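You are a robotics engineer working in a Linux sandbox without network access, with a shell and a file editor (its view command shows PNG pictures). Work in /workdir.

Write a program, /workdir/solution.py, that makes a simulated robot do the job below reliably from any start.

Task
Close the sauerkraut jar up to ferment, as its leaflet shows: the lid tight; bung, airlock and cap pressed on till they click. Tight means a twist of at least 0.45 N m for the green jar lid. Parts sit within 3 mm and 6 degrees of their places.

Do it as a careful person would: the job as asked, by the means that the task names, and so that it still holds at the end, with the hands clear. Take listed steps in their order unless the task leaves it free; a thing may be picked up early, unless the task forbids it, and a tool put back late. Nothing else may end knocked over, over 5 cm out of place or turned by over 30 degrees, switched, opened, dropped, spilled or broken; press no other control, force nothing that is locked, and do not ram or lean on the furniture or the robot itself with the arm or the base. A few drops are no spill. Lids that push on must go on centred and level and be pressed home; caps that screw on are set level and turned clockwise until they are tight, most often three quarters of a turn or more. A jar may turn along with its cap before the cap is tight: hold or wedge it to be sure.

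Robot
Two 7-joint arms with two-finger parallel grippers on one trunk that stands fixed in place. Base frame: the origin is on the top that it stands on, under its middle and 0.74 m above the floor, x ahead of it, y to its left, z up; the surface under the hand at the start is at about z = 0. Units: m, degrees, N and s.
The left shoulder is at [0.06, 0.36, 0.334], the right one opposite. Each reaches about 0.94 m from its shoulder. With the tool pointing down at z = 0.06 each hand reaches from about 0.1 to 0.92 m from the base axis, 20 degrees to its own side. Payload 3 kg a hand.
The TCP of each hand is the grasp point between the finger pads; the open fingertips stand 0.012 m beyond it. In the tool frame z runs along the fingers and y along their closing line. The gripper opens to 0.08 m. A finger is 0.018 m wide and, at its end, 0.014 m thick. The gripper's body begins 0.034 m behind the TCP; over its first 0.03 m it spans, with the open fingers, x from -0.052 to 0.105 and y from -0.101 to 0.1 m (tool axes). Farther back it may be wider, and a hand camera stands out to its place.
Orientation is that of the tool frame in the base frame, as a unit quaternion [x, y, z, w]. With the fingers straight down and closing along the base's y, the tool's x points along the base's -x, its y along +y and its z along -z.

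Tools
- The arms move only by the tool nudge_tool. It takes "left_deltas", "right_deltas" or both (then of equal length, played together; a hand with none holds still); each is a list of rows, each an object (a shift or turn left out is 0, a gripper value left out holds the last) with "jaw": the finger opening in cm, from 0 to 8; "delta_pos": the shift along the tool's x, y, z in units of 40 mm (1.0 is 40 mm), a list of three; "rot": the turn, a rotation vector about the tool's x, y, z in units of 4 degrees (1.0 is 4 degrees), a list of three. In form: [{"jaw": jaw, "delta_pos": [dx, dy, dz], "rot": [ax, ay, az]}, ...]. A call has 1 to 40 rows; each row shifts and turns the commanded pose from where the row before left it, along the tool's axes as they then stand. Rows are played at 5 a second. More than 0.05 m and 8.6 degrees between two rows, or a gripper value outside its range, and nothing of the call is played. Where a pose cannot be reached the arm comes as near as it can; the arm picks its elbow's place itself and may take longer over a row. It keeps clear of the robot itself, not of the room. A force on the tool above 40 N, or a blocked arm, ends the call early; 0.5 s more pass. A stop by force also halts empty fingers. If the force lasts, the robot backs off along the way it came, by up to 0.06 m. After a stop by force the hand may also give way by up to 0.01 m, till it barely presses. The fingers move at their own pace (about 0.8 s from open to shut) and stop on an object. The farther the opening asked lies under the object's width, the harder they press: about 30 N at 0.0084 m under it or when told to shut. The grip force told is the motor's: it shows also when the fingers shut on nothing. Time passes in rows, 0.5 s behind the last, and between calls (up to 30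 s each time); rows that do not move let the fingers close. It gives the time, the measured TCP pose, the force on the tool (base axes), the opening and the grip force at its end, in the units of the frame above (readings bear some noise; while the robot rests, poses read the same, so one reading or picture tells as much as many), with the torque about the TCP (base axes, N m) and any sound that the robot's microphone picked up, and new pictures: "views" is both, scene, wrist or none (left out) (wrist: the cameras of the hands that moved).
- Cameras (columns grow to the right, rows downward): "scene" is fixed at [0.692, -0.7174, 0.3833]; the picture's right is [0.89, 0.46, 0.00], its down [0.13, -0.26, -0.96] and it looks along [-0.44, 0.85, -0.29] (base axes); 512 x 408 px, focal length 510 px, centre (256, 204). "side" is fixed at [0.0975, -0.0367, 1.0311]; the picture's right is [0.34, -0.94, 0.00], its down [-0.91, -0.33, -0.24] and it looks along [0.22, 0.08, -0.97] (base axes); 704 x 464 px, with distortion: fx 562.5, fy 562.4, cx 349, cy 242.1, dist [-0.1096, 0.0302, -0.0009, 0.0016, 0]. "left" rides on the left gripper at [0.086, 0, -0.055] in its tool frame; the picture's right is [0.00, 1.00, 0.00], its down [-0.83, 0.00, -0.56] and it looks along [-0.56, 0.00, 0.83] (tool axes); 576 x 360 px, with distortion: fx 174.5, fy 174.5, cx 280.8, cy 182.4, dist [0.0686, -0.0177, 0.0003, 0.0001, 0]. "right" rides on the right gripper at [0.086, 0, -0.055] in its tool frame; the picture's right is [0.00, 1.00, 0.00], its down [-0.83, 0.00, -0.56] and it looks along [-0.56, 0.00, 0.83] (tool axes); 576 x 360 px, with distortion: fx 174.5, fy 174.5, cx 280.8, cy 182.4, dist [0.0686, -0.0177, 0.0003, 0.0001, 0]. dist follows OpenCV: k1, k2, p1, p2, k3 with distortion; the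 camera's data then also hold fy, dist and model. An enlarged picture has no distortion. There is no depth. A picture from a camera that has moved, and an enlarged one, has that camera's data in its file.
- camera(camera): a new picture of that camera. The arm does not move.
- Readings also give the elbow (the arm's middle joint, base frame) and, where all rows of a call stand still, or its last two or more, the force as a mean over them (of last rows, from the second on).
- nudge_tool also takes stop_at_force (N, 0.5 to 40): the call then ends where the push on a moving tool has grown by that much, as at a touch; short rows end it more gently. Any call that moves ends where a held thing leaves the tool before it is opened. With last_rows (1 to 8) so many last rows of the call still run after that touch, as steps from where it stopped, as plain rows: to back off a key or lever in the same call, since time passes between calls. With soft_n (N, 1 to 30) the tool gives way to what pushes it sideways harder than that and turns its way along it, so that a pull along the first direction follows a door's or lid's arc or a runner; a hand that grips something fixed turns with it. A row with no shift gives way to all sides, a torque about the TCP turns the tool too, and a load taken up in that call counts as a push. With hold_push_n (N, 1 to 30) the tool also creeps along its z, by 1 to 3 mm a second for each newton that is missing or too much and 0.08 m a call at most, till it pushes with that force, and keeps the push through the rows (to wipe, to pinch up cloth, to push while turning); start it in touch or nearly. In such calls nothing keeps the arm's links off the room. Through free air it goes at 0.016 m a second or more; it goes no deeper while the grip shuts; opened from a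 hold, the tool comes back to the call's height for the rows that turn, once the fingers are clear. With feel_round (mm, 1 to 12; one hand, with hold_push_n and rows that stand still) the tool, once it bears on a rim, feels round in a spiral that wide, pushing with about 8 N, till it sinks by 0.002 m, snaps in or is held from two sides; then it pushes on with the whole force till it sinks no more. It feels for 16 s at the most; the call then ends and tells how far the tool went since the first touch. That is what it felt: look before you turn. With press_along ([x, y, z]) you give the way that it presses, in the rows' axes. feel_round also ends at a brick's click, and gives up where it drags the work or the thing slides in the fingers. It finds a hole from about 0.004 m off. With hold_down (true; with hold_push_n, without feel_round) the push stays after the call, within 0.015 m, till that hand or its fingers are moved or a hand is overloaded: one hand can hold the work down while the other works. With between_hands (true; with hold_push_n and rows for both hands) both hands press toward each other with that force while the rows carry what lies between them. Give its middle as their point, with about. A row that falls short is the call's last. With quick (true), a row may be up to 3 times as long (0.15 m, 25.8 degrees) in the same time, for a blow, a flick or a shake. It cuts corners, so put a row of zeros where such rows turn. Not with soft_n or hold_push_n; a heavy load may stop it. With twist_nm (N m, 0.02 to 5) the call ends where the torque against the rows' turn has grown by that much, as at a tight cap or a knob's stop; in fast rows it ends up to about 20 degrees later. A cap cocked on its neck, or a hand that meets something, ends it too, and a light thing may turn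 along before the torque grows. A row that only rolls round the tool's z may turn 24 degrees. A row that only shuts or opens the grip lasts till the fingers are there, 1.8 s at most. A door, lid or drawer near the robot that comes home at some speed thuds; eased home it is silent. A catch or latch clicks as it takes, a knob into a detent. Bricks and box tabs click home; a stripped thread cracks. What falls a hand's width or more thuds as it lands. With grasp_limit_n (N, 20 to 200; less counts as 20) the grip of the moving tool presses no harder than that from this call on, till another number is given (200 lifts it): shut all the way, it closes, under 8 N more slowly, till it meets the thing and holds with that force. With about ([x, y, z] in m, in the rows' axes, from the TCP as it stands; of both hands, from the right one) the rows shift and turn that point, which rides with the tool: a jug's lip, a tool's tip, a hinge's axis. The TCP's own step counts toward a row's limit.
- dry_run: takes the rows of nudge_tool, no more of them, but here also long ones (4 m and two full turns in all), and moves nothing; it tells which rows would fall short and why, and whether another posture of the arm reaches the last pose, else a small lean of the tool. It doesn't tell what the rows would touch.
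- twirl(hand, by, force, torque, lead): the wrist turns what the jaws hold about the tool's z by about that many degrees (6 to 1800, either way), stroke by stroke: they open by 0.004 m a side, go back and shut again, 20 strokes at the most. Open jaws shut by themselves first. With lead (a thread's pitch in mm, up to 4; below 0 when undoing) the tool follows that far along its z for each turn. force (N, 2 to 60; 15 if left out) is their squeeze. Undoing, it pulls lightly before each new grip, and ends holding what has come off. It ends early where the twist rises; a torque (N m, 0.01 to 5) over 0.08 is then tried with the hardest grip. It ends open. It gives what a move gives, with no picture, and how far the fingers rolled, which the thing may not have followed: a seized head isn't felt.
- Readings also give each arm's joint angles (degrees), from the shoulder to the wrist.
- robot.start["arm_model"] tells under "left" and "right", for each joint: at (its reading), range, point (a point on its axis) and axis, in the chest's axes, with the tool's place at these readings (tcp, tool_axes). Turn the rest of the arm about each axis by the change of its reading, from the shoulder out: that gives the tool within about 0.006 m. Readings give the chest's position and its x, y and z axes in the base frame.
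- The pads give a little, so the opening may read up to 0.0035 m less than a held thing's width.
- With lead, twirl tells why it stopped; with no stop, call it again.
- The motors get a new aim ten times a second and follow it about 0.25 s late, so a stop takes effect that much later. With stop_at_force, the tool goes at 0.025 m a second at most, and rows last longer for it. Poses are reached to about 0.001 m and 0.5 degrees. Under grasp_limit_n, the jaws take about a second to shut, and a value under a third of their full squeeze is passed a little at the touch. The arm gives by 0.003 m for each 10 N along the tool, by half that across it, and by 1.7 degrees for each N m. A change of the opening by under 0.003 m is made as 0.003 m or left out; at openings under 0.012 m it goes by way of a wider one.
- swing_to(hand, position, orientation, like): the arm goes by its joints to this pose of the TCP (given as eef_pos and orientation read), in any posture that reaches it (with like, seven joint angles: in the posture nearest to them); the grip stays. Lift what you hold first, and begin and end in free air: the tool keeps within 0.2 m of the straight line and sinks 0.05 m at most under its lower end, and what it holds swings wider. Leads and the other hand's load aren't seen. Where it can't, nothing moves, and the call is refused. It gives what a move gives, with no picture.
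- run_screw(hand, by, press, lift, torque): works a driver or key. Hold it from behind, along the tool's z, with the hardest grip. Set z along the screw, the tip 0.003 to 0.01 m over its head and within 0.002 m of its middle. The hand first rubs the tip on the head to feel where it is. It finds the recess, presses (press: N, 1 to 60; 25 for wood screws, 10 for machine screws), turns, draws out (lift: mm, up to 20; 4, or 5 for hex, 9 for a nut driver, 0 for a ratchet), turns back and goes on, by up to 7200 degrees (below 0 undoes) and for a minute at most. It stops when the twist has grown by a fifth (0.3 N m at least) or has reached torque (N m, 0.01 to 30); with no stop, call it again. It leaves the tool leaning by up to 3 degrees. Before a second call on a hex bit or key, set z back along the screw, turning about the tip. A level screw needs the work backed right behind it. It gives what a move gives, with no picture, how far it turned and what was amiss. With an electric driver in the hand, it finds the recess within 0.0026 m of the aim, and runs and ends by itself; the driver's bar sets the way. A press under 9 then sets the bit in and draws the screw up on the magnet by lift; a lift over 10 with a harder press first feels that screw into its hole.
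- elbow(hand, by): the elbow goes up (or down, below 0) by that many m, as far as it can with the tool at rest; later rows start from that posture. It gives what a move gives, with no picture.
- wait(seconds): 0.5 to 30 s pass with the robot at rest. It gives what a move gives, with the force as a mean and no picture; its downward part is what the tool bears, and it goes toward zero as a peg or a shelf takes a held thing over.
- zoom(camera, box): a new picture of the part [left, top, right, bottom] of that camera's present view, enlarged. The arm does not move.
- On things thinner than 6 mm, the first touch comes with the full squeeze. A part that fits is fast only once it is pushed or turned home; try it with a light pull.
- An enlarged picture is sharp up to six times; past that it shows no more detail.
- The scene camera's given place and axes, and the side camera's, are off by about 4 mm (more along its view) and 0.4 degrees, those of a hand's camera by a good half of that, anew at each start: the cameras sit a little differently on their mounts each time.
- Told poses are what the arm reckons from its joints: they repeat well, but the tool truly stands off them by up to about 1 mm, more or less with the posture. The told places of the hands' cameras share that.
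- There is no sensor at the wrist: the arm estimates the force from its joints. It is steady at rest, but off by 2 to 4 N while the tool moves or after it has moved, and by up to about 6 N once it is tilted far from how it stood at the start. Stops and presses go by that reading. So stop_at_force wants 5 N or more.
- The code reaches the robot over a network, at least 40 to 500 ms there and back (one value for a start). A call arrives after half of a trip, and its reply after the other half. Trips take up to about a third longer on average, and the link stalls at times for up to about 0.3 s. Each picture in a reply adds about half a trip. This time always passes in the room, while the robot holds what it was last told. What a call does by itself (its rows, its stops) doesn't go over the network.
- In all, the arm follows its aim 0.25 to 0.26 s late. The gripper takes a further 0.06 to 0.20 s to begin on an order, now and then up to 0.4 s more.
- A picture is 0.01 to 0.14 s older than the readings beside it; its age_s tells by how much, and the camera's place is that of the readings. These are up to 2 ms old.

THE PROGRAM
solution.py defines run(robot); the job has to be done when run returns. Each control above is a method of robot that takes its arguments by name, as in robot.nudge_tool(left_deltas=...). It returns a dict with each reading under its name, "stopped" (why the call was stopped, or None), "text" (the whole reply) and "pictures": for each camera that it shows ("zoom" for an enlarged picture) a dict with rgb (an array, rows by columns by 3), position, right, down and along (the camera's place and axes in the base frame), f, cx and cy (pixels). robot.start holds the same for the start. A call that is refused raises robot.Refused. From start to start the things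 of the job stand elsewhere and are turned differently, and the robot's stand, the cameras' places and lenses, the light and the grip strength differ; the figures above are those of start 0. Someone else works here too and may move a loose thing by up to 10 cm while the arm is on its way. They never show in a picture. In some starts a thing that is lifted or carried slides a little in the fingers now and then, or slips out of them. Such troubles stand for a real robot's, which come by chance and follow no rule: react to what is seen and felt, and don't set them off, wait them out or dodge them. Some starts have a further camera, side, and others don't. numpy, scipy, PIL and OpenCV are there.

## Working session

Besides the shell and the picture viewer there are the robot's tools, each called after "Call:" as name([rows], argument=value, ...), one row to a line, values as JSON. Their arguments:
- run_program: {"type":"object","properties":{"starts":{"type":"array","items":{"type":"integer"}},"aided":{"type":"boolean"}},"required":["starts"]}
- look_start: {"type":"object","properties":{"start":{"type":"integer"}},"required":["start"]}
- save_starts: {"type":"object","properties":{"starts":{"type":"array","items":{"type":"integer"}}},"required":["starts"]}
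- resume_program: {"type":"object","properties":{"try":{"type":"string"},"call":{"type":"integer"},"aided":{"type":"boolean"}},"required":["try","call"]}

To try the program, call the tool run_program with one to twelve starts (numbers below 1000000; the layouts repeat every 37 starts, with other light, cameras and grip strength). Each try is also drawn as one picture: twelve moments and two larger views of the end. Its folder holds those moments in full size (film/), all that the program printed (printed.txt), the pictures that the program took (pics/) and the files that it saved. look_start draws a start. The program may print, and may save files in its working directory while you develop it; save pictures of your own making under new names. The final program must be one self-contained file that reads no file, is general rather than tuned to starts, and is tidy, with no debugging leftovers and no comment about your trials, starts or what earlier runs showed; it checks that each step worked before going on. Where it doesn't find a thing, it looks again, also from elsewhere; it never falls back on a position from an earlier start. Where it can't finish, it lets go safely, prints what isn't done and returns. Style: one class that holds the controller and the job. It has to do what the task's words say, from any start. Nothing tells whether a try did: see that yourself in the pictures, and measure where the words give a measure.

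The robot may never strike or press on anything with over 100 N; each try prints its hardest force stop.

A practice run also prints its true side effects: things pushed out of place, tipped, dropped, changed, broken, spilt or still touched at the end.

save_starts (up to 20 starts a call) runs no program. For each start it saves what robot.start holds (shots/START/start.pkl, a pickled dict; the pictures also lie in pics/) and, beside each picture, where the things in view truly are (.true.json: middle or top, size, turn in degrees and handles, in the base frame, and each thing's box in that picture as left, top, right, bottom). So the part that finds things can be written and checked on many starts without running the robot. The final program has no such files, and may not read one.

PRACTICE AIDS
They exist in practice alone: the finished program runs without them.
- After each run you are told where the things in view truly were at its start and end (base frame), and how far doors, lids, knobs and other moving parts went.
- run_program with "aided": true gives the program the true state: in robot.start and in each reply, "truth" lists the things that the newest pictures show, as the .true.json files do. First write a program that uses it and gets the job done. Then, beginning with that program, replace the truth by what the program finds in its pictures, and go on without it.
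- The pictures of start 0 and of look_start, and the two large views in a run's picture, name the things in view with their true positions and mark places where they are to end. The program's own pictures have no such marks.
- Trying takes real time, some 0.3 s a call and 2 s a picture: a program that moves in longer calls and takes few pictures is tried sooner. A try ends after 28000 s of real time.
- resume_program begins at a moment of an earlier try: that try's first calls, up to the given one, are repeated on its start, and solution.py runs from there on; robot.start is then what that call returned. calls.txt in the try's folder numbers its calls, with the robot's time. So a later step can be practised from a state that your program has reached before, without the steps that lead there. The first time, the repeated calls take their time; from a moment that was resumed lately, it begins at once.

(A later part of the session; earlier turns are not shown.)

View /workdir/m.png

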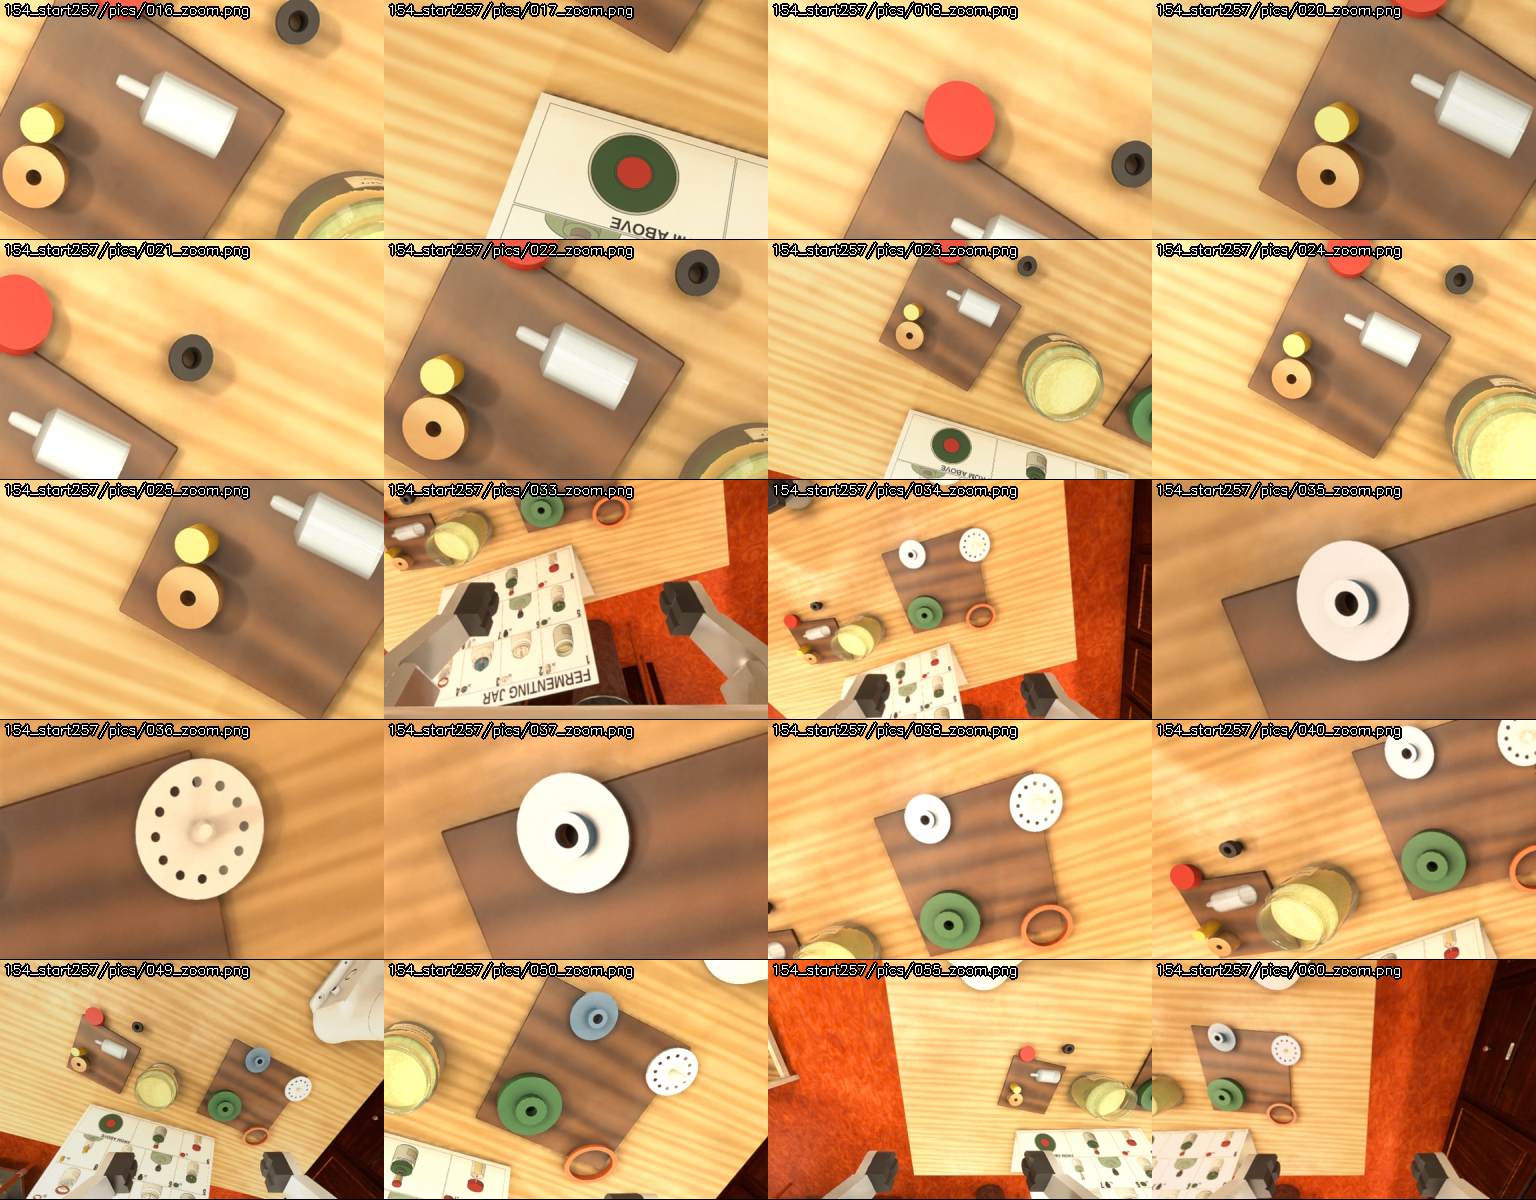

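```bash
cd /workdir && wc -l src/*.py && cat src/d_see.py
```

```text
   73 src/a_head.py
  128 src/b_arm.py
  177 src/c_shapes.py
  171 src/d_see.py
  312 src/e_move.py
  239 src/f_find.py
  563 src/g_job.py
 1663 total
# Pictures.
def project(view, points):
    """Pixels and depths of points."""
    points = local(view.eye, points)
    depth = np.maximum(points[..., 2], 0.005)
    return points[..., :2] / depth[..., None] * view.focal + view.centre, depth


def rays(view, pixels):
    flat = (pixels - view.centre) / view.focal
    return np.insert(flat, 2, 1, -1) @ view.eye[:3, :3].T


def sample(image, pixels):
    """An image's values at a table of pixels; zero outside it."""
    return cv2.remap(image, np.float32(pixels), None, cv2.INTER_LINEAR)


def likeness(view, wood, colour):
    """For each pixel, from -1 to 1: whether it has this colour rather than a background's."""
    def tones_of(rgb):
        logs = np.log((np.minimum(rgb, 255) + 10) / (wood + 10))
        return np.float32(logs @ TONES.T)

    def odds(typical):
        spread = 0.03 + 0.16 * np.abs(typical)
        spread = np.float32([0.2, *np.maximum(spread[1:], 0.7 * spread[1:].max())])
        usual = np.vstack([np.add(typical, np.outer([-0.3, 0, 0.3, 0.55], X)),
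                           np.average([typical, GLARE], 0, (3, 1))])
        shown = tones_of((wood + 10) * np.exp(usual @ np.linalg.inv(TONES).T) - 10)
        return sum((1 + (((tones - tone) / spread) ** 2).sum(-1) / 6) ** -4 for tone in shown) / 2

    tones = tones_of(shrink(view.rgb))
    backgrounds = {WOOD: 1, DARK_WOOD: 1, PAPER: shrink(view.paper)}
    rivals = sum(share * odds(rival) for rival, share in backgrounds.items() if rival != colour)
    like = 2 / (1 + (rivals + 0.04) / odds(colour)) - 1
    return cv2.resize(np.float32(like), view.free.shape[::-1]) * view.free


def shrink(image):
    return cv2.resize(image, None, fx=0.5, fy=0.5, interpolation=cv2.INTER_AREA)


def silhouette(view, shape, pose):
    """The pixels that a thing's colour covers."""
    if shape.table is None:
        patches = [project(view, carry(pose, shape.face))[0]]
    else:
        mesh = project(view, carry(pose, ring(*shape.coloured.T, 20)))[0]
        patches = np.stack([np.roll(mesh, corner, (0, 1))
                            for corner in ((0, 0), (0, 1), (1, 1), (1, 0))], 2).reshape(-1, 4, 2)
    mask = np.zeros(view.free.shape, np.uint8)
    for patch in np.int32(np.clip(patches, -9999, 9999)):
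        cv2.fillConvexPoly(mask, patch, 1)
    return np.float32(mask)


def slide(view, clues, marks, middle, reach):
    """How far to shift a thing, on its level, so that its marks lie best on a picture's clues."""
    pixel, depth = project(view, middle)
    pad = int(min(reach * view.focal / depth, 160) / 2) + 1
    sums = cv2.matchTemplate(np.pad(clues, ((pad, pad), (pad, pad), (0, 0))), marks, cv2.TM_CCORR)
    ray = rays(view, pixel + 2 * (np.array(cv2.minMaxLoc(sums)[3]) - pad))
    eye = view.eye[:3, 3]
    return sums.max(), shift(eye + ray * (middle - eye)[2] / min(ray[2], -0.05) - middle)


def edge_field(rgb):
    """Strength and direction of the colour edges, as a vector at twice the normal's angle."""
    smooth = cv2.GaussianBlur(rgb, (0, 0), 1.1)
    level = cv2.GaussianBlur(rgb.mean(-1), (0, 0), 6)[..., None] + 30
    gx, gy = (cv2.Sobel(smooth, -1, *order) / 8 / level for order in ((1, 0), (0, 1)))
    field = np.dstack([(gx * gx - gy * gy).sum(-1), 2 * (gx * gy).sum(-1)])
    return cv2.GaussianBlur(field, (0, 0), 0.8) / 0.015 ** 2


def edge_normals(view, points, tangents):
    """Pixels, depths and normals of edge points, and the normals at twice their angle."""
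    pixels, depth = project(view, points)
    nx, ny = (unit(project(view, points + 1e-4 * tangents)[0] - pixels) @ [[0, 1], [-1, 0]]).T
    return pixels, depth, np.c_[nx, ny], np.c_[nx * nx - ny * ny, 2 * nx * ny]


def nearest_edges(view, points, tangents, reach):
    """For points on a model's edges: the picture's edge within reach pixels across each.

    Gives the way in space in which each point is seen to be off, by how much in metres and in
    pixels, and how clear that edge is."""
    pixels, depth, normals, doubled = edge_normals(view, points, tangents)
    steps = np.arange(-reach - 1, reach + 2)
    field = sample(view.field, pixels[:, None] + steps[:, None] * normals[:, None])
    strength = np.sqrt(np.maximum((field * doubled[:, None]).sum(-1), 0))
    before, here, after = strength[:, :-2], strength[:, 1:-1], strength[:, 2:]
    clear = ((here >= before) & (here > after)) * here / (here + 1)
    best = np.arange(len(points)), (clear * np.exp(-(steps[1:-1] / reach) ** 2)).argmax(1)
    between = (after - before)[best] / np.maximum(2 * (2 * here - before - after)[best], 1e-6)
    offsets = steps[1:-1][best[1]] + np.clip(between, -0.5, 0.5)
    lean = -(normals * (pixels - view.centre)).sum(1) / view.focal
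    ways = np.c_[normals, lean] @ view.eye[:3, :3].T
    return ways, offsets * depth / view.focal, offsets, clear[best]


def wire_edges(segments, count=20):
    """Points and tangents along straight edges."""
    points = np.linspace(segments[:, 0], segments[:, 1], count + 2, axis=1)[:, 1:-1]
    return points.reshape(-1, 3), np.repeat(unit(segments[:, 1] - segments[:, 0]), count, 0)


def round_edges(shape, eye):
    """Points and tangents on the rims and flanks of a solid that are seen from eye."""
    spacing = max(shape.radius, shape.height / 2) / 12
    points, tangents = [], []
    for (r, z), (next_r, next_z) in zip(shape.profile, np.roll(shape.profile, -1, 0)):
        around = np.linspace(0, 2 * np.pi, int(2 * np.pi * r / spacing), endpoint=False)
        points.append(np.c_[r * np.cos(around), r * np.sin(around), z + 0 * around])
        tangents.append(np.c_[-np.sin(around), np.cos(around), 0 * around])
        if next_z > z:
            graze = (r + (next_r - r) / (next_z - z) * (eye[2] - z)) / (np.hypot(*eye[:2]) + 1e-9)
            for side in (1, -1) if abs(graze) < 1 else ():
                around = np.arctan2(eye[1], eye[0]) + side * np.arccos(graze)
                ends = np.outer([r, next_r], [np.cos(around), np.sin(around), 0])
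                ends[:, 2] = z, next_z
                flank = wire_edges(ends[None], int(np.hypot(next_r - r, next_z - z) / spacing))
                points.append(flank[0])
                tangents.append(flank[1])
    points, tangents = np.vstack(points), np.vstack(tangents)
    steps = np.linspace(0.15, 1, 45) ** 2 * np.hypot(2 * shape.radius, shape.height)
    sights = points[:, None] + steps[:, None] * unit(eye - points)[:, None]
    seen = distance(shape, sights).min(1) > -1.2 * CELL
    return points[seen], tangents[seen]


def pad_edges(opening):
    """The edges of the dark finger pads that a hand's own camera sees."""
    corners = np.array(PAD) / 1000 + opening / 2 * Y
    one = corners[[[0, 1], [1, 2], [0, 3], [1, 4], [2, 5]]]
    return wire_edges(np.vstack([one, one * [1, -1, 1]]), 12)


def fit_edges(view, edges, guess, middle, slack, reaches, axes=np.eye(3)):
    """Moves a model from its guessed pose till its edges lie on the picture's.

    edges(pose) gives the points and tangents that show. slack tells how far the model's middle
    may be off along the axes, and how far it may be turned about them. Gives the pose, and how
    well the picture bears out each point."""
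    pose, frame = guess, np.kron(np.eye(2), axes.T)
    stiffness = frame.T @ np.diag(np.r_[slack[:3], np.radians(slack[3:])] ** -2.0) @ frame
    for reach in reaches:
        points, tangents = edges(pose)
        if len(points) < 12:
            return pose, np.zeros(1)
        for _ in range(3):
            pivot = carry(pose, middle[None])[0]
            strayed = np.r_[pivot - carry(guess, middle[None])[0],
                            np.radians(turn_of(pose @ np.linalg.inv(guess)))]
            ways, misses, offsets, clear = nearest_edges(view, points, tangents, reach)
            rows = np.c_[ways, np.cross(points - pivot, ways)]
            pixel = np.linalg.norm(pivot - view.eye[:3, 3]) / view.focal
            step = np.zeros(6)
            for _ in range(3):
                left = (misses - rows @ step) / pixel / max(reach / 2.5, 0.8)
                weights = clear / (1 + left ** 2) ** 2 * 60 / len(points) / (pixel ** 2 + 1e-4 ** 2)
                step = np.linalg.solve(rows.T * weights @ rows + stiffness,
                                       rows.T * weights @ misses - stiffness @ strayed)
            rotation = turn(unit(step[3:]), np.degrees(np.linalg.norm(step[3:])))
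            move = shift(pivot + step[:3]) @ rotation @ shift(-pivot)
            pose, points, tangents = move @ pose, carry(move, points), tangents @ move[:3, :3].T
    offsets, clear = nearest_edges(view, points, tangents, 2)[2:]
    return pose, np.minimum(clear * 2, 1) * np.exp(-(offsets / 2) ** 2)
```

```bash
cd /workdir && cat src/f_find.py && cat src/c_shapes.py
```

```text
    def view(self, hand, shot):
        rgb = np.float32(shot['rgb'])
        view = SimpleNamespace(hand=hand, eye=self.eye(hand), focal=shot['f'], rgb=rgb,
                               centre=np.array([shot['cx'], shot['cy']]), field=edge_field(rgb),
                               free=np.ones(rgb.shape[:2], np.float32))
        view.paper = np.zeros_like(view.free)
        if 'leaflet' in self.poses:
            view.paper = silhouette(view, SHAPES['leaflet'], self.poses['leaflet'])
        view.free[:3] = view.free[-3:] = view.free[:, :3] = view.free[:, -3:] = 0
        for box in BLINDS:
            corners = np.transpose(grid(*box)) / 1000 + self.opening(hand) / 2 * Y
            for side in (1, -1):
                pixels = project(view, carry(self.tool(hand), corners * [1, side, 1]))[0]
                cv2.fillConvexPoly(view.free, cv2.convexHull(np.int32(pixels)), 0)
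        return view

    def edges(self, view, name, pose):
        """The points and tangents of a thing's edges that would show at that pose."""
        shape, eye = SHAPES[name], view.eye[:3, 3]
        if shape.table is None:
            points, tangents = wire_edges(np.stack([shape.face, np.roll(shape.face, 1, 0)], 1), 40)
        else:
            points, tangents = round_edges(shape, local(pose, eye))
        points, tangents = carry(pose, points), tangents @ pose[:3, :3].T
        steps = np.arange(0.004, 0.16, 0.004)
        sights = points[:, None] + steps[:, None] * unit(eye - points)[:, None]
        seen = sample(view.free, project(view, points)[0][None])[0] > 0.99
        for other, place in self.placed().items():
            if other != name and seen.any() and SHAPES[other].table is not None:
                seen[seen] = distance(SHAPES[other], local(place, sights[seen])).min(1) > -0.0005
        return points[seen], tangents[seen]

    def placed(self):
        """The poses of all things, the one in the hand included."""
        if not self.load:
            return self.poses
        return {**self.poses, self.load.name: self.tool(self.load.hand) @ self.load.pose}

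    # ----- Finding things -----

    def likely_places(self, view, name, middle, radius, level):
        """Upright poses around a point at which the picture shows a thing's colour and size."""
        shape = SHAPES[name]
        x, y, yaw = grid(*[np.arange(-radius, radius, shape.spacing)] * 2, shape.yaws)
        near = np.hypot(x, y) < radius
        poses = shift(np.c_[x + middle[0], y + middle[1], 0 * x + level][near]) @ turn(Z, yaw[near])
        like, scores = likeness(view, self.wood[view.hand], shape.colour), 0
        corner = np.array(like.shape[::-1]) - 1
        for points, sign in ((shape.within, 1), (shape.around, -1)):
            pixels = np.clip(project(view, carry(poses, points))[0], 0, corner)
            values = np.where(view.free > 0, like, -0.6)[tuple(pixels.astype(int).T[::-1])]
            scores = scores + sign * values.mean(0) / 2
        middles = middle_of(name, poses)
        probes = middles * [1, 1, 0] + Z * (level + BOARD * (0.5 if 'board' in name else 1.2))
        for other, place in self.poses.items():
            if other != name and not {name, other} <= set(self.stack):
                scores[distance(SHAPES[other], local(place, probes)) < -0.002] = -1
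        for _ in range(4):
            best = scores.argmax()
            if scores[best] < 0.25:
                break
            yield poses[best]
            scores[np.linalg.norm(middles - middles[best], axis=1) < shape.reach] = -1

    def resting_poses(self, name, middle, level, spacing=15):
        """The ways in which a thing can lie on that level."""
        shape = SHAPES[name]
        return [shift([*middle[:2], level + height]) @ turn(Z, heading) @ turn(Y, tilt)
                @ shift(-shape.middle) for tilt, height in shape.rests
                for heading in np.arange(0, 360, spacing / max(np.sin(np.radians(tilt)), 0.01))]

    def best_matches(self, view, name, guesses, like, area):
        """The first few and the most telling of the guesses, each shifted to where it fits best."""
        shape, matches = SHAPES[name], []
        lines = view.field / (np.linalg.norm(view.field, axis=-1, keepdims=True) + 1)
        clues = shrink(np.dstack([like, lines * view.free[..., None]]))
        for guess in guesses:
            pixels, _, _, doubled = edge_normals(view, *self.edges(view, name, guess))
            marks = np.dstack([silhouette(view, shape, guess) / area, np.zeros_like(lines)])
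            marks[pixels[:, 1].astype(int), pixels[:, 0].astype(int), 1:] = doubled / 130
            score, move = slide(view, clues, shrink(marks), middle_of(name, guess),
                                0.015 + shape.reach / 10)
            matches.append((score, move @ guess))
        ranked = sorted(matches[3:], key=lambda match: -match[0])
        return [pose for _, pose in matches[:3] + ranked[:6]]

    def best_fit(self, view, name, guesses, slack):
        """The pose that explains the picture best, with how well its edges and its colour show.

        slack is in mm and degrees, along the base's axes, or the tool's for a thing in the hand."""
        shape, slack = SHAPES[name], np.array(slack) / [1000, 1000, 1000, 1, 1, 1]
        like = likeness(view, self.wood[view.hand], shape.colour)
        held = bool(self.load) and self.load.name == name
        axes = self.tool(view.hand)[:3, :3] if held else np.eye(3)
        area = max(silhouette(view, shape, guesses[0]).sum(), 50)
        if not held:
            guesses = [guesses[0]] + self.best_matches(view, name, guesses, like, area)
        widest, fits = int(np.clip(np.sqrt(area) / 12, 5, 14)), []
        for start in guesses:
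            pose, support = fit_edges(view, lambda pose: self.edges(view, name, pose), start,
                                      shape.middle, slack, (widest, widest // 2 + 1, 3), axes)
            mask = silhouette(view, shape, pose) * view.free
            cover = (like * mask).sum()
            strayed = (30 * np.linalg.norm(middle_of(name, pose) - middle_of(name, guesses[0]))
                       + 0.015 * angle_between(pose[:3, 2], guesses[0][:3, 2]))
            merit = cover / area + (support - 0.4).sum() / 100 - held * strayed
            fits.append((merit, support.mean(), cover / max(mask.sum(), 50), pose))
        _, support, fill, pose = max(fits, key=lambda fit: fit[0])
        return pose, support, fill

    def look_at(self, hand, name, guesses, slack, enough=0.6):
        """A thing's pose from an enlarged picture of it; None if it is not near these guesses.

        enough is the share of its edges that has to show; with None, its colour counts too."""
        view = self.picture(hand, middle_of(name, guesses[0]), SHAPES[name].reach + 0.012)
        pose, support, fill = self.best_fit(view, name, guesses, slack)
        return pose if support > (enough or 0.72 - fill / 5) else None

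    def calibrate(self, hand):
        """Finds where the camera truly sits by its view of the fingers."""
        tool, (points, tangents) = self.tool(hand), pad_edges(self.opening(hand))
        view = self.picture(hand, tool[:3, 3], 0.058)
        pose, support = max(
            (fit_edges(view, lambda pose: (carry(pose, points), tangents @ pose[:3, :3].T), guess,
                       np.zeros(3), [0.02] * 3 + [0.01] * 3, (14, 7, 3))
             for guess in tool @ shift(np.transpose(grid(*[[-0.003, 0, 0.003]] * 3)))),
            key=lambda fit: fit[1].mean())
        if support.mean() < 0.65:
            raise self.Trouble(f'the {hand} camera does not show the fingers')
        self.camera[hand] = shift(-local(tool, pose[:3, 3])) @ self.camera[hand]

    def overview(self, hand, spot):
        """A wide picture from high over a spot."""
        self.stand_back(hand, spot, 0.5, (80,), (-20, 0, 20), (20,))
        if hand not in self.wood:
            self.calibrate(hand)
        view = self.picture(hand, spot + 0.06 * X, 0.36)
        if hand not in self.wood:
            table = np.transpose(grid(np.arange(0.14, 0.5, 0.01), np.arange(-0.5, 0.6, 0.01), [0]))
            pixels = project(view, table)[0][None]
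            seen = sample(view.free, pixels) > 0.99
            self.wood[hand] = np.median(sample(view.rgb, pixels)[seen], 0)
        return view

    def search_areas(self, name, spot):
        """Where a thing may be in a wide picture of a spot: middles, radii and levels."""
        if name == 'stand':
            return [(pose[:3, 3], 0.075, BOARD) for other, pose in self.poses.items()
                    if other == 'small board']
        if name in self.stack:
            return [(spot, 0.3, self.poses[name][2, 3])]
        areas = [(spot, 0.42 if name == 'leaflet' else 0.3, 0)]
        if 'lid' in self.stack:
            areas.append((self.poses['lid'][:3, 3], 0.05, self.poses['lid'][2, 3] + 0.022))
        return areas

    def search(self, view, name, spot):
        """Tries the likely places of a thing in a wide picture; gives its pose or None."""
        loose = name in STEPS and name not in self.stack
        slack = (8, 8, 5, 10, 10, 10) if loose else (20, 20, 1, 0.2, 0.2, 5)
        enough = 0.6 if name in self.stack else None
        for middle, radius, level in self.search_areas(name, spot):
            for place in self.likely_places(view, name, middle, radius, level):
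                lying = loose and self.resting_poses(name, place[:3, 3], level + BOARD / 2)
                pose = self.look_at(view.hand, name, lying or [place], slack, enough)
                if pose is not None and not (loose and self.in_jar(name, pose)):
                    return pose
        return None

    def in_jar(self, name, pose):
        """Whether a pose lies inside the jar, whose glass can look like a clear part."""
        jar = self.poses.get('jar')
        return jar is not None and distance(SHAPES['jar'], local(jar, middle_of(name, pose))) < 0

    def survey(self):
        """Looks from one lookout after another till every thing is found."""
        for hand, *spot in LOOKOUTS:
            spot = np.array([*spot, 0])
            try:
                view = self.overview(hand, spot)
            except self.Trouble:
                continue
            for name in SHAPES:
                if name not in self.poses:
                    pose = self.search(view, name, spot)
                    if pose is not None:
                        self.poses[name] = pose
            if len(self.poses) == len(SHAPES) and len(self.wood) == 2:
                break
        missing = [name for name in ('leaflet', 'jar', *STEPS) if name not in self.poses]
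        if missing:
            raise self.Trouble('not found: ' + ', '.join(missing))
        self.stack, self.unseen_height = ['jar'], 0

    def find_again(self, name):
        """Looks for a thing that is not where it was, first from over its last place."""
        last = self.poses[name][:3, 3] * [1, 1, 0]
        spots = sorted((np.array([*spot, 0]) for _, *spot in LOOKOUTS),
                       key=lambda spot: np.linalg.norm(spot - last))
        for spot in [last] + spots:
            hand = self.load.hand if self.load else self.nearest_hands(spot)[0]
            try:
                pose = self.search(self.overview(hand, spot), name, spot)
            except self.Trouble:
                continue
            if pose is not None:
                return self.note(name, pose)
        raise self.Trouble(f'the {name} is nowhere to be seen')

    def note(self, name, pose):
        """Takes a thing's new pose; the jar and all that is on it shift together."""
        if name in self.stack:
            move = shift(middle_of(name, pose) - middle_of(name, self.poses[name]))
            self.poses.update({other: move @ self.poses[other] for other in self.stack})
        self.poses[name] = pose

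    def nearest_hands(self, point):
        return sorted(HANDS, key=lambda hand: np.linalg.norm(point - SHOULDER[hand]))

    def inspect(self, name):
        """Takes a close, slanting look at a loose part, along its axis if it lies."""
        span = 0.17 + SHAPES[name].radius
        for _ in range(3):
            pose = self.poses[name]
            middle = middle_of(name, pose)
            headings = np.arange(0, 360, 20)
            if abs(pose[2, 2]) < 0.7:
                headings = np.degrees(np.arctan2(pose[1, 2], pose[0, 2])) + np.add.outer(
                    [0, 180], [-40, -20, 0, 20, 40]).ravel()
            hand = self.nearest_hands(middle)[0]
            self.stand_back(hand, middle, span, (50, 62), headings, skip=(name,))
            guesses = [pose] + self.resting_poses(name, middle, underside(name, pose))
            pose = self.look_at(hand, name, guesses, (6, 6, 6, 12, 12, 12), None)
            if pose is not None:
                return self.note(name, pose)
            self.shunned[hand].append(self.joints(hand))
            self.find_again(name)
        raise self.Trouble(f'the {name} cannot be made out')

# The things. A colour is told against the table's wood, as logarithms of the brightness and of
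# red and blue over green.
CELL, RIM = 0.00025, 0.012
WOOD, DARK_WOOD = (0, 0, 0), (-0.43, 0.04, 0.15)
PAPER, GLARE = (0.32, -0.17, 0.31), (0.8, -0.2, 0.38)
TONES = np.array([[1 / 3, 1 / 3, 1 / 3], [1, -1, 0], [0, -1, 1]])
BOARD = 0.009


def ring(radii, height, count=16):
    """Points on level circles, the circles along the last but one axis."""
    radii, height = np.broadcast_arrays(np.atleast_1d(radii), height)
    return carry(turn(Z, np.arange(count) * 360 / count), np.c_[radii, 0 * radii, height])


def turned(colour, profile, coloured=None, bulk=0.5):
    """A solid of revolution from its (radius, height) profile, and that of its coloured part.

    bulk tells at what share of its height it seems to have its middle."""
    profile, coloured = np.array(profile) / 1000, np.array(coloured or profile) / 1000
    (bore, _), (radius, height) = profile.min(0), profile.max(0)
    mask = np.zeros((int((height + 2 * RIM) / CELL), int((radius + RIM) / CELL)), np.uint8)
    cv2.fillPoly(mask, [np.int32((profile + [0, RIM]) / CELL * 16)], 1, shift=4)
    outside, inside = (cv2.distanceTransform(part, cv2.DIST_L2, 5) for part in (1 - mask, mask))
    hull = ConvexHull(np.vstack([profile, profile * [-1, 1]]) - [0, height * bulk])
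    rests = [(np.degrees(np.arctan2(abs(across), -along)), -offset)
             for (across, along, offset), ends in zip(hull.equations, hull.points[hull.simplices])
             if across > -1e-6 and np.linalg.norm(ends[0] - ends[1]) > 0.009]
    rests.sort(key=lambda rest: (1 < rest[0] < 179, rest[0]))
    if radius > height:
        rests.append((np.degrees(np.arcsin(BOARD / radius)), height / 2))
    reach, level = np.hypot(radius, height / 2), height * 0.6
    return SimpleNamespace(
        colour=colour, profile=profile, coloured=coloured, radius=radius, height=height,
        reach=reach, middle=Z * height * bulk, table=(outside - inside) * CELL, rests=rests,
        spacing=max((radius - bore) / 5, 0.003), yaws=[0],
        within=ring(bore + (radius - bore) * np.array([0.35, 0.7]), level).reshape(-1, 3),
        around=ring(reach + np.array([0.004, 0.01]), level).reshape(-1, 3))


def block(colour, face, planes, yaws):
    """A convex body: the corners of the face that shows, and its planes (normal, offset)."""
    face, planes = np.array(face) / 1000, np.array(planes, float)
    middle = face.mean(0)
    outline = np.linspace(face, np.roll(face, 1, 0), 6, endpoint=False).reshape(-1, 3) - middle
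    return SimpleNamespace(
        colour=colour, face=face, reach=np.linalg.norm(face[0] - middle), middle=middle, table=None,
        normals=unit(planes[:, :3]), offsets=planes[:, 3] / 1000, spacing=0.012, yaws=yaws,
        within=middle + 0.86 * outline, around=middle + 1.14 * outline)


def board(half):
    face = [(half, half, 9), (-half, half, 9), (-half, -half, 9), (half, -half, 9)]
    planes = [(*normal, half) for normal in (X, -X, Y, -Y)] + [(*Z, 9)]
    return block(DARK_WOOD, face, planes, np.arange(0, 90, 6))


def distance(shape, points):
    """How far points, given in a shape's frame, lie outside it."""
    if shape.table is None:
        return (points @ shape.normals.T - shape.offsets).max(-1)
    rows, columns = (points[..., 2] + RIM) / CELL, np.hypot(points[..., 0], points[..., 1]) / CELL
    row = np.clip(rows, 0, shape.table.shape[0] - 1)
    column = np.minimum(columns, shape.table.shape[1] - 1)
    near = shape.table[(row + 0.5).astype(int), (column + 0.5).astype(int)]
    return near + np.hypot(rows - row, columns - column) * CELL


SHAPES = {
    'leaflet': block(PAPER, [(-96.5, -210, 3), (-96.5, 210, 3), (55, 210, 265), (55, -210, 265)],
                     [(-262, 0, 151.5, 85), (*X, 97), (*Y, 210), (*-Y, 210), (*Z, 265)],
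                     np.arange(-60, 61, 5)),
    'jar': turned((0.05, -0.18, -0.03), [
        (0, 0), (54, 0), (54, 89.4), (46, 98.6), (46, 118), (42, 118), (42, 98.6), (49.6, 89.4),
        (49.6, 79.5), (0, 79.5)], [(0, 56), (49.6, 56), (49.6, 79.5), (0, 79.5)]),
    'lid': turned((-0.3, -0.52, 0.08), [
        (47.5, 0), (50.4, 0), (50.4, 21.9), (23.6, 21.9), (23.6, 37), (8.8, 37), (8.8, 18),
        (47.5, 18)]),
    'seal': turned((-0.1, 0.43, -0.19), [
        (37.4, 0), (41.6, 0), (41.6, 7), (45.9, 7), (45.9, 12), (37.4, 12)]),
    'guard': turned((0.52, -0.21, 0.33), [
        (0, 0), (39, 0), (39, 4), (6, 4), (6, 31), (3.5, 35), (0, 35)]),
    'weight': turned((0, -0.37, 0.5), [(6.9, 0), (34, 0), (34, 11), (13, 11), (13, 28), (6.9, 28)]),
    'cap': turned((-0.43, 0.7, 0.23), [(18.5, 0), (21, 0), (21, 13), (0, 13), (0, 10), (18.5, 10)]),
    'bell': turned((-0.1, -0.04, -0.72), [
        (8, 0), (10.5, 0), (10.5, 35), (0, 35), (0, 33), (8, 33)]),
    'bung': turned((-0.98, -0.15, 0.32), [
        (4.9, 0), (7.2, 0), (8.6, 2.7), (8.6, 13), (12.9, 13), (12.9, 25), (6, 25), (4.9, 23)]),
    'body': turned((0.22, -0.25, 0.4), [
        (0, 0), (3, 0), (4.3, 3), (4.3, 20), (11, 20), (18, 24.8), (18, 75), (15.5, 75), (15.5, 26),
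        (0, 26)], bulk=0.65),
    'large board': board(125),
    'small board': board(80),
    'stand': turned(WOOD, [(4.8, 0), (20, 0), (20, 24), (4.8, 24)]),
}


def middle_of(name, pose):
    return carry(pose, SHAPES[name].middle[None])[..., 0, :]


def top_of(name, pose):
    """The middle of a round thing's upper end."""
    return pose[:3, 3] + pose[:3, 2] * SHAPES[name].height


def underside(name, pose):
    """The height of a round thing's lowest point."""
    return carry(pose, ring(*SHAPES[name].profile.T))[..., 2].min()


def fitting(host, seat, loose, holds, grip, press_jaws=None):
    """How a part goes on, in mm.

    seat: the height of its foot over its host's foot when it is home.
    loose: how much higher it stands when the hand has set it on.
    holds: where it can be pinched, as (way off the axis, width, lowest level, highest level).
    grip: the most that the fingers may press it with, in N.
    press_jaws: for a push fit, the opening with which both fingertips stand on its top.
    A part that is held off its axis can swing down in the fingers, and then hangs lower by sag."""
    return SimpleNamespace(
        host=host, seat=seat / 1000, loose=loose / 1000, holds=np.array(holds) / 1000, grip=grip,
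        press_jaws=press_jaws and press_jaws / 1000, sag=2 * holds[0][0] / 1000)


STEPS = {
    'guard': fitting('jar', 80, 0, [(0, 12, 6, 33)], FULL_GRIP),
    'weight': fitting('guard', 4, 0, [(0, 26, 12, 28), (0, 68, 0, 11)], FULL_GRIP),
    'seal': fitting('jar', 111, 5, [(41.6, 8.5, 4, 12), (-41.6, 8.5, 4, 12)], FULL_GRIP, 72),
    'lid': fitting('jar', 105, 7.5, [(0, 47.2, 22, 37)], FULL_GRIP),
    'bung': fitting('lid', 24, 10, [(0, 25.8, 13, 25), (0, 17.2, 2, 13)], LIGHT_GRIP, 4),
    'body': fitting('bung', 5, 8.5, [(0, 36, 26, 75)], LIGHT_GRIP, 20),
    'bell': fitting('body', 30, 19, [(0, 21, 0, 35)], LIGHT_GRIP),
    'cap': fitting('body', 66, 1.5, [(0, 42, 0, 13)], LIGHT_GRIP, 12),
}
SPINS = turn(Z, np.arange(0, 360, 15))
BLIND = 0.35  # With the tool's x raised more than this, its camera does not see a seat below.
DROP = 0.015  # How far over the table a part that is laid down is lined up.
LID_JAWS = 0.072  # The opening with which the fingertips stand on the lid,
LID_TOUCH = 0.0325  # and the height of the TCP over the lid's foot when they do.
PITCH, THREAD = 0.005, 540  # The lid's thread: lead for each turn, and degrees to its end.
SEAL_DRAG = 220  # How many degrees before that end the lid may begin to drag on the seal.
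TIGHT = 0.45  # The twist, in N m, at which the lid is tight.
# Spots over which a hand takes its wide pictures, till all things are found.
LOOKOUTS = [('right', 0.38, -0.15), ('left', 0.34, 0.28), ('right', 0.3, 0.05),
            ('right', 0.3, -0.42), ('left', 0.3, 0.52), ('right', 0.55, -0.38),
            ('left', 0.55, 0.45), ('left', 0.45, 0), ('left', 0.14, 0.22), ('right', 0.14, -0.22)]


def grips_at(name, off_axis, width, low, high):
    """Tool poses, in a part's frame, at which the pads cover enough of a hold; tilts; costs."""
    shape = SHAPES[name]
    level, side, tilt = grid(np.arange(low - 0.008, high + 0.008, max((high - low) / 14, 0.001)),
                             np.arange(-2, 3) * 0.003, np.arange(-165, 181, 15))
    grips = shift(np.c_[side, off_axis + 0 * side, level]) @ POINTING_DOWN @ turn(Y, tilt)
    line = carry(np.linalg.inv(grips), np.linspace([0, off_axis, low], [0, off_axis, high], 100))
    covered = (np.abs(line[..., ::2] - [0, 0.0035]) < 0.0085).all(-1).mean(1) * (high - low)
    spheres = hand_spheres(width + 0.002)
    gaps = distance(shape, carry(shift(Z * -0.001) @ grips, spheres[:, :3])) - spheres[:, 3]
    good = (gaps.min(1) > 0) & (covered > 0.007)
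    costs = (0.006 / (np.maximum(covered, 0.007) - 0.004) + 80 * np.abs(side)
             + 4 * (tilt % 90 > 0) + 1.5 * (tilt > 20))
    return grips[good], tilt[good], costs[good]


def grips_on(name):
    """The width and the grips of each hold.

    A long part can also be taken by its ends, off its axis so that a pad bears on an open rim."""
    for hold in STEPS[name].holds:
        yield hold[1], *grips_at(name, *hold)
    shape, tilts = SHAPES[name], np.array([-90, 90])
    if shape.height > 1.5 * shape.radius:
        grips = shift(Z * shape.height / 2) @ turn(X, tilts) @ shift([-0.004, 0, -0.008])
        yield shape.height, grips, tilts, np.full(2, 8)
```

```bash
cd /workdir && ls runs/154_start257 runs/154_start257/pics | head -100; cat runs/154_start257/calls.txt | head -80; ls; cat mk.sh; cat src/a_head.py; sed -n 1,140p src/e_move.py
```

```text
runs/154_start257:
calls.txt
film
film.png
pics
printed.txt
solution.py

runs/154_start257/pics:
000_left.json
000_left.png
000_right.json
000_right.png
000_scene.json
000_scene.png
000_side.json
000_side.png
006_zoom.json
006_zoom.png
007_zoom.json
007_zoom.png
008_zoom.json
008_zoom.png
009_zoom.json
009_zoom.png
010_zoom.json
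010_zoom.png
012_zoom.json
012_zoom.png
013_zoom.json
013_zoom.png
014_zoom.json
014_zoom.png
015_zoom.json
015_zoom.png
016_zoom.json
016_zoom.png
017_zoom.json
017_zoom.png
018_zoom.json
018_zoom.png
020_zoom.json
020_zoom.png
021_zoom.json
021_zoom.png
022_zoom.json
022_zoom.png
023_zoom.json
023_zoom.png
024_zoom.json
024_zoom.png
025_zoom.json
025_zoom.png
033_zoom.json
033_zoom.png
034_zoom.json
034_zoom.png
035_zoom.json
035_zoom.png
036_zoom.json
036_zoom.png
037_zoom.json
037_zoom.png
038_zoom.json
038_zoom.png
040_zoom.json
040_zoom.png
049_zoom.json
049_zoom.png
050_zoom.json
050_zoom.png
055_zoom.json
055_zoom.png
060_zoom.json
060_zoom.png
066_zoom.json
066_zoom.png
074_zoom.json
074_zoom.png
079_zoom.json
079_zoom.png
084_zoom.json
084_zoom.png
085_zoom.json
085_zoom.png
093_zoom.json
093_zoom.png
096_zoom.json
096_zoom.png
104_zoom.json
104_zoom.png
112_zoom.json
112_zoom.png
117_zoom.json
117_zoom.png
122_zoom.json
122_zoom.png
123_zoom.json
123_zoom.png
129_zoom.json
1 2.7 s swing_to
2 5.8 s swing_to
3 8.0 s swing_to
4 9.1 s wait
5 9.3 s zoom
6 9.7 s zoom
7 10.3 s zoom
8 10.7 s zoom
9 11.1 s zoom
10 12.2 s zoom
11 12.9 s zoom
12 13.5 s zoom
13 14.2 s zoom
14 14.9 s zoom
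15 15.9 s zoom
16 17.0 s zoom
17 18.0 s zoom
18 18.8 s zoom
19 20.0 s zoom
20 21.1 s zoom
21 21.6 s zoom
22 21.9 s zoom
23 24.0 s swing_to
24 26.2 s swing_to
25 28.2 s swing_to
26 29.9 s swing_to
27 31.0 s wait
28 31.3 s zoom
29 31.7 s zoom
30 32.2 s zoom
31 33.0 s zoom
32 33.8 s zoom
33 35.0 s zoom
34 35.4 s zoom
35 37.2 s swing_to
36 39.0 s swing_to
37 41.7 s swing_to
38 43.7 s swing_to
39 46.3 s swing_to
40 47.5 s wait
41 47.6 s zoom
42 48.2 s zoom
43 49.8 s swing_to
44 52.0 s swing_to
45 53.2 s wait
46 53.4 s zoom
47 56.4 s swing_to
48 58.2 s swing_to
49 59.3 s wait
50 59.5 s zoom
51 61.5 s swing_to
52 63.3 s swing_to
53 65.8 s swing_to
54 67.0 s wait
55 67.2 s zoom
56 70.0 s swing_to
57 71.8 s swing_to
58 74.3 s swing_to
59 76.1 s swing_to
60 77.3 s wait
61 77.5 s zoom
62 79.3 s swing_to
63 81.5 s swing_to
64 82.8 s wait
65 82.9 s zoom
66 85.9 s swing_to
67 87.7 s swing_to
68 88.9 s wait
69 89.0 s zoom
70 89.5 s zoom
71 92.2 s swing_to
72 94.6 s swing_to
73 97.6 s swing_to
74 99.8 s swing_to
75 100.9 s wait
76 101.1 s zoom
77 103.7 s swing_to
78 104.9 s wait
79 105.0 s zoom
80 108.1 s swing_to
ba.pkl
ba.py
dev
edge.sh
fake.py
hang.sh
lg
m.png
m2.png
mk.sh
mkres.py
mksnap.py
mont.py
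ov.py
pics
pl.sh
plan.py
probe.py
rd.txt
rec.py
runs
shots
show.py
sm
solution.py
solution_clean1.py
solution_clean2.py
solution_clean3.py
solution_clean4.py
solution_clean5.py
solution_clean6.py
src
src_clean4
src_clean5
src_old1
src_old10
src_old11
src_old2
src_old3
src_old4
src_old5
src_old6
src_old7
src_old8
src_old9
stand.sh
start0
sw.pkl
t1.py
t10.py
t11.py
t12.py
t13.py
t14.py
t15.py
t16.py
t17.py
t18.py
t19.py
t2.py
t20.py
t21.py
t22.py
t23.py
t24.py
t25.py
t26.py
t27.py
t28.py
t29.py
t3.py
t30.py
t31.py
t32.py
t33.py
t34.py
t35.py
t36.py
t37.py
t38.py
t39.py
t4.py
t5.py
t6.py
t7.py
t8.py
t9.py
tr.py
twist.sh
vis.py
#!/bin/bash
# mk.sh [extra dev files]: builds solution.py
cd /workdir; cat src/[a-z]_*.py "$@" > solution.py; python -c "import ast;ast.parse(open('solution.py').read())"
"""Closes a sauerkraut jar up to ferment, in the order that its leaflet shows.

The things are found with the hand cameras, by fitting their known shapes to the edges in the
pictures. Grips and arm postures are chosen against a model of all that stands on the table.
Poses are 4 x 4 matrices in the base frame; a part's z axis points up when it is in its place.
Lengths are in metres, except in the tables of shapes (mm); angles are in degrees.
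"""
from types import SimpleNamespace

import cv2
import numpy as np
from scipy.sparse.csgraph import dijkstra
from scipy.spatial import ConvexHull
from scipy.spatial.distance import cdist
from scipy.spatial.transform import Rotation

X, Y, Z = np.eye(3)


def unit(vector):
    return vector / (np.linalg.norm(vector, axis=-1, keepdims=True) + 1e-12)


def shift(offset):
    """The pose, or stack of poses, that shifts by offset."""
    offset = np.asarray(offset, float)
    pose = np.tile(np.eye(4), offset.shape[:-1] + (1, 1))
    pose[..., :3, 3] = offset
    return pose


def turn(axis, degrees):
    """The pose, or stack of poses, that turns about axis."""
    vector = np.radians(np.asarray(degrees, float))[..., None] * axis
    pose = shift(np.zeros_like(vector))
    pose[..., :3, :3] = Rotation.from_rotvec(vector.reshape(-1, 3)).as_matrix().reshape(
        vector.shape + (3,))
    return pose


def turn_of(pose):
    """A pose's rotation vector in degrees."""
    return Rotation.from_matrix(pose[..., :3, :3]).as_rotvec(degrees=True)


def angle_between(first, second):
    return np.degrees(np.arccos(np.clip((unit(first) * unit(second)).sum(-1), -1, 1)))


def swivel(first, second):
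    """The smallest turn that takes one direction to another."""
    return turn(unit(np.cross(first, second) + 1e-9 * X), angle_between(first, second))


def carry(pose, points):
    """Points given in a pose's frame, in the frame that the pose is given in."""
    return points @ np.swapaxes(pose[..., :3, :3], -1, -2) + pose[..., None, :3, 3]


def local(pose, points):
    return (points - pose[:3, 3]) @ np.linalg.inv(pose[:3, :3]).T


def grid(*values):
    """All combinations of the values, as one flat array for each."""
    return [column.ravel() for column in np.meshgrid(*values, indexing='ij')]


def beads(start, end, count):
    """A row of spheres (x, y, z, radius) in mm."""
    return list(np.linspace(start, end, count))


class Fermenter:
    """The controller and the job."""

    class Trouble(Exception):
        """A step did not work."""

    def __init__(self, robot):
        self.robot = robot
        self.reading = robot.start
        self.lens = dict(robot.start['pictures'])
        self.camera = {hand: CAMERA for hand in HANDS}
        self.wood = {}
        self.poses = {}
        self.stack = []
        self.load = None
        self.hand = None
        self.shunned = {hand: [] for hand in HANDS}
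        self.unseen_height = 0.27
        self.settled = True
        self.clicked = False
        self.thread_left = THREAD
        self.random = np.random.default_rng(0)

    # ----- Readings and plain moves -----

    def call(self, control, **arguments):
        self.reading = getattr(self.robot, control)(**arguments)
        self.settled = control == 'wait'
        self.clicked |= any(sound in self.reading['text'] for sound in ('snap', 'click'))
        if self.load and not self.holds(self.load.hand, self.load.width):
            self.lose_load()
        return self.reading

    def holds(self, hand, width):
        """Whether the fingers press on something of about this width."""
        return (-0.012 < self.opening(hand) - width < 0.003 and self.opening(hand) > 0.003
                and self.reading[f'{hand}_grip_force'] > 3)

    def lose_load(self):
        """Notes that the load has fallen: onto its seat if it hung over it, else onto the table."""
        name, pose = self.load.name, self.placed()[self.load.name]
        if self.off_seat(name)[0] < 0.01:
            self.poses[name] = self.seat(name, STEPS[name].loose)
            self.stack.append(name)
        else:
            self.poses[name] = shift(Z * (BOARD / 2 - underside(name, pose))) @ pose
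        self.load = None
        raise self.Trouble(f'the {name} has slipped out of the fingers')

    def tool(self, hand):
        pose = shift(self.reading[f'{hand}_eef_pos'])
        pose[:3, :3] = Rotation.from_quat(self.reading[f'{hand}_orientation']).as_matrix()
        return pose

    def joints(self, hand):
        return np.array(self.reading[f'{hand}_joint angles'])

    def opening(self, hand):
        return self.reading[f'{hand}_opening']

    def force(self, hand):
        return np.array(self.reading[f'{hand}_ft_force'])

    def twist(self, hand):
        return self.reading[f'{hand}_torque'][2]

    def play(self, hand, rows, **options):
        """Plays rows till their end or a stop; tells whether they were stopped."""
        for first in range(0, len(rows), 40):
            if self.call('nudge_tool', **{f'{hand}_deltas': rows[first:first + 40]},
                         **options)['stopped']:
                return True
        return False

    def rows_to(self, hand, target, step):
        way = np.linalg.inv(self.tool(hand)) @ target
        offset, rotation = way[:3, 3], turn_of(way)
        count = int(max(np.linalg.norm(offset) / step, np.linalg.norm(rotation) / 6)) + 1
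        turns = Rotation.from_rotvec(np.outer(np.arange(count), rotation / count), degrees=True)
        return [{'delta_pos': part.tolist(), 'rot': (rotation / count / 4).tolist()}
                for part in turns.inv().apply(offset / count / 0.04)]

    def glide(self, hand, target, step=0.015, **options):
        """Moves the tool along a straight line; tells whether it was stopped."""
        return self.play(hand, self.rows_to(hand, target, step), **options)

    def set_jaws(self, hand, opening, grip=FULL_GRIP):
        rows = [{'jaw': float(np.clip(opening * 100, 0, 8))}]
        if self.play(hand, rows, grasp_limit_n=grip):
            self.play(hand, rows)

    def lift(self, hand, height):
        self.glide(hand, shift(way_out(self.tool(hand)) * height) @ self.tool(hand))

    def lean_on(self, hand, newtons, roll=0):
        """One small step toward a push of so many newtons straight down; tells if it was stopped.

        The arm sags outward under the load, which would tip the jar. So the step leans toward
        the shoulder, and gives way to what pushes it sideways. A roll follows the lid's thread."""
        force, tool = self.force(hand), self.tool(hand)
        inward = unit((SHOULDER[hand] - tool[:3, 3]) * [1, 1, 0])
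        depth = np.clip((newtons - force[2]) * 0.00015, -0.003, 0.0025)
        step = depth * (0.2 * inward - Z) + force * [0.00006, 0.00006, 0] - PITCH * roll / 360 * Z
        row = {'delta_pos': (step @ tool[:3, :3] / 0.08).tolist(), 'rot': [0, 0, roll / 8]}
        return self.play(hand, [row, row])

    def bear_on(self, hand, newtons):
        """Pushes down in small steps till the push is that hard, or something clicks home."""
        for _ in range(20):
            if self.clicked or self.force(hand)[2] > newtons - 2 or self.lean_on(hand, newtons):
                return

    def lift_off(self, hand):
        """Ends a push the way that it came, so that the jar is not drawn sideways, and lifts."""
        for _ in range(8):
            if self.force(hand)[2] < 7 or self.lean_on(hand, 0):
                break
        self.glide(hand, shift(Z * 0.008) @ self.tool(hand), 0.003)
        self.lift(hand, 0.04)
        self.set_jaws(hand, 0.08)

    # ----- Room to move in -----

    def gap(self, points, skip=()):
        """How far points are from the table and the things on it."""
        gap = points[..., 2] - self.unseen_height
        low = points[..., 2] < 0.4
        nearest, points = gap[low], points[low]
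        for name, pose in self.poses.items():
            if name not in skip:
                nearest = np.minimum(nearest, distance(SHAPES[name], local(pose, points)))
        gap[low] = nearest
        return gap

    def hand_room(self, tools, opening, skip=()):
        spheres = hand_spheres(opening)
        return (self.gap(carry(tools, spheres[:, :3]), skip) - spheres[:, 3]).min(-1)

    def arm_room(self, hand, frames, other_joints=None, leeway=0):
        """How far an arm keeps from the things, the rest of the robot, its column and its shoulder.
```

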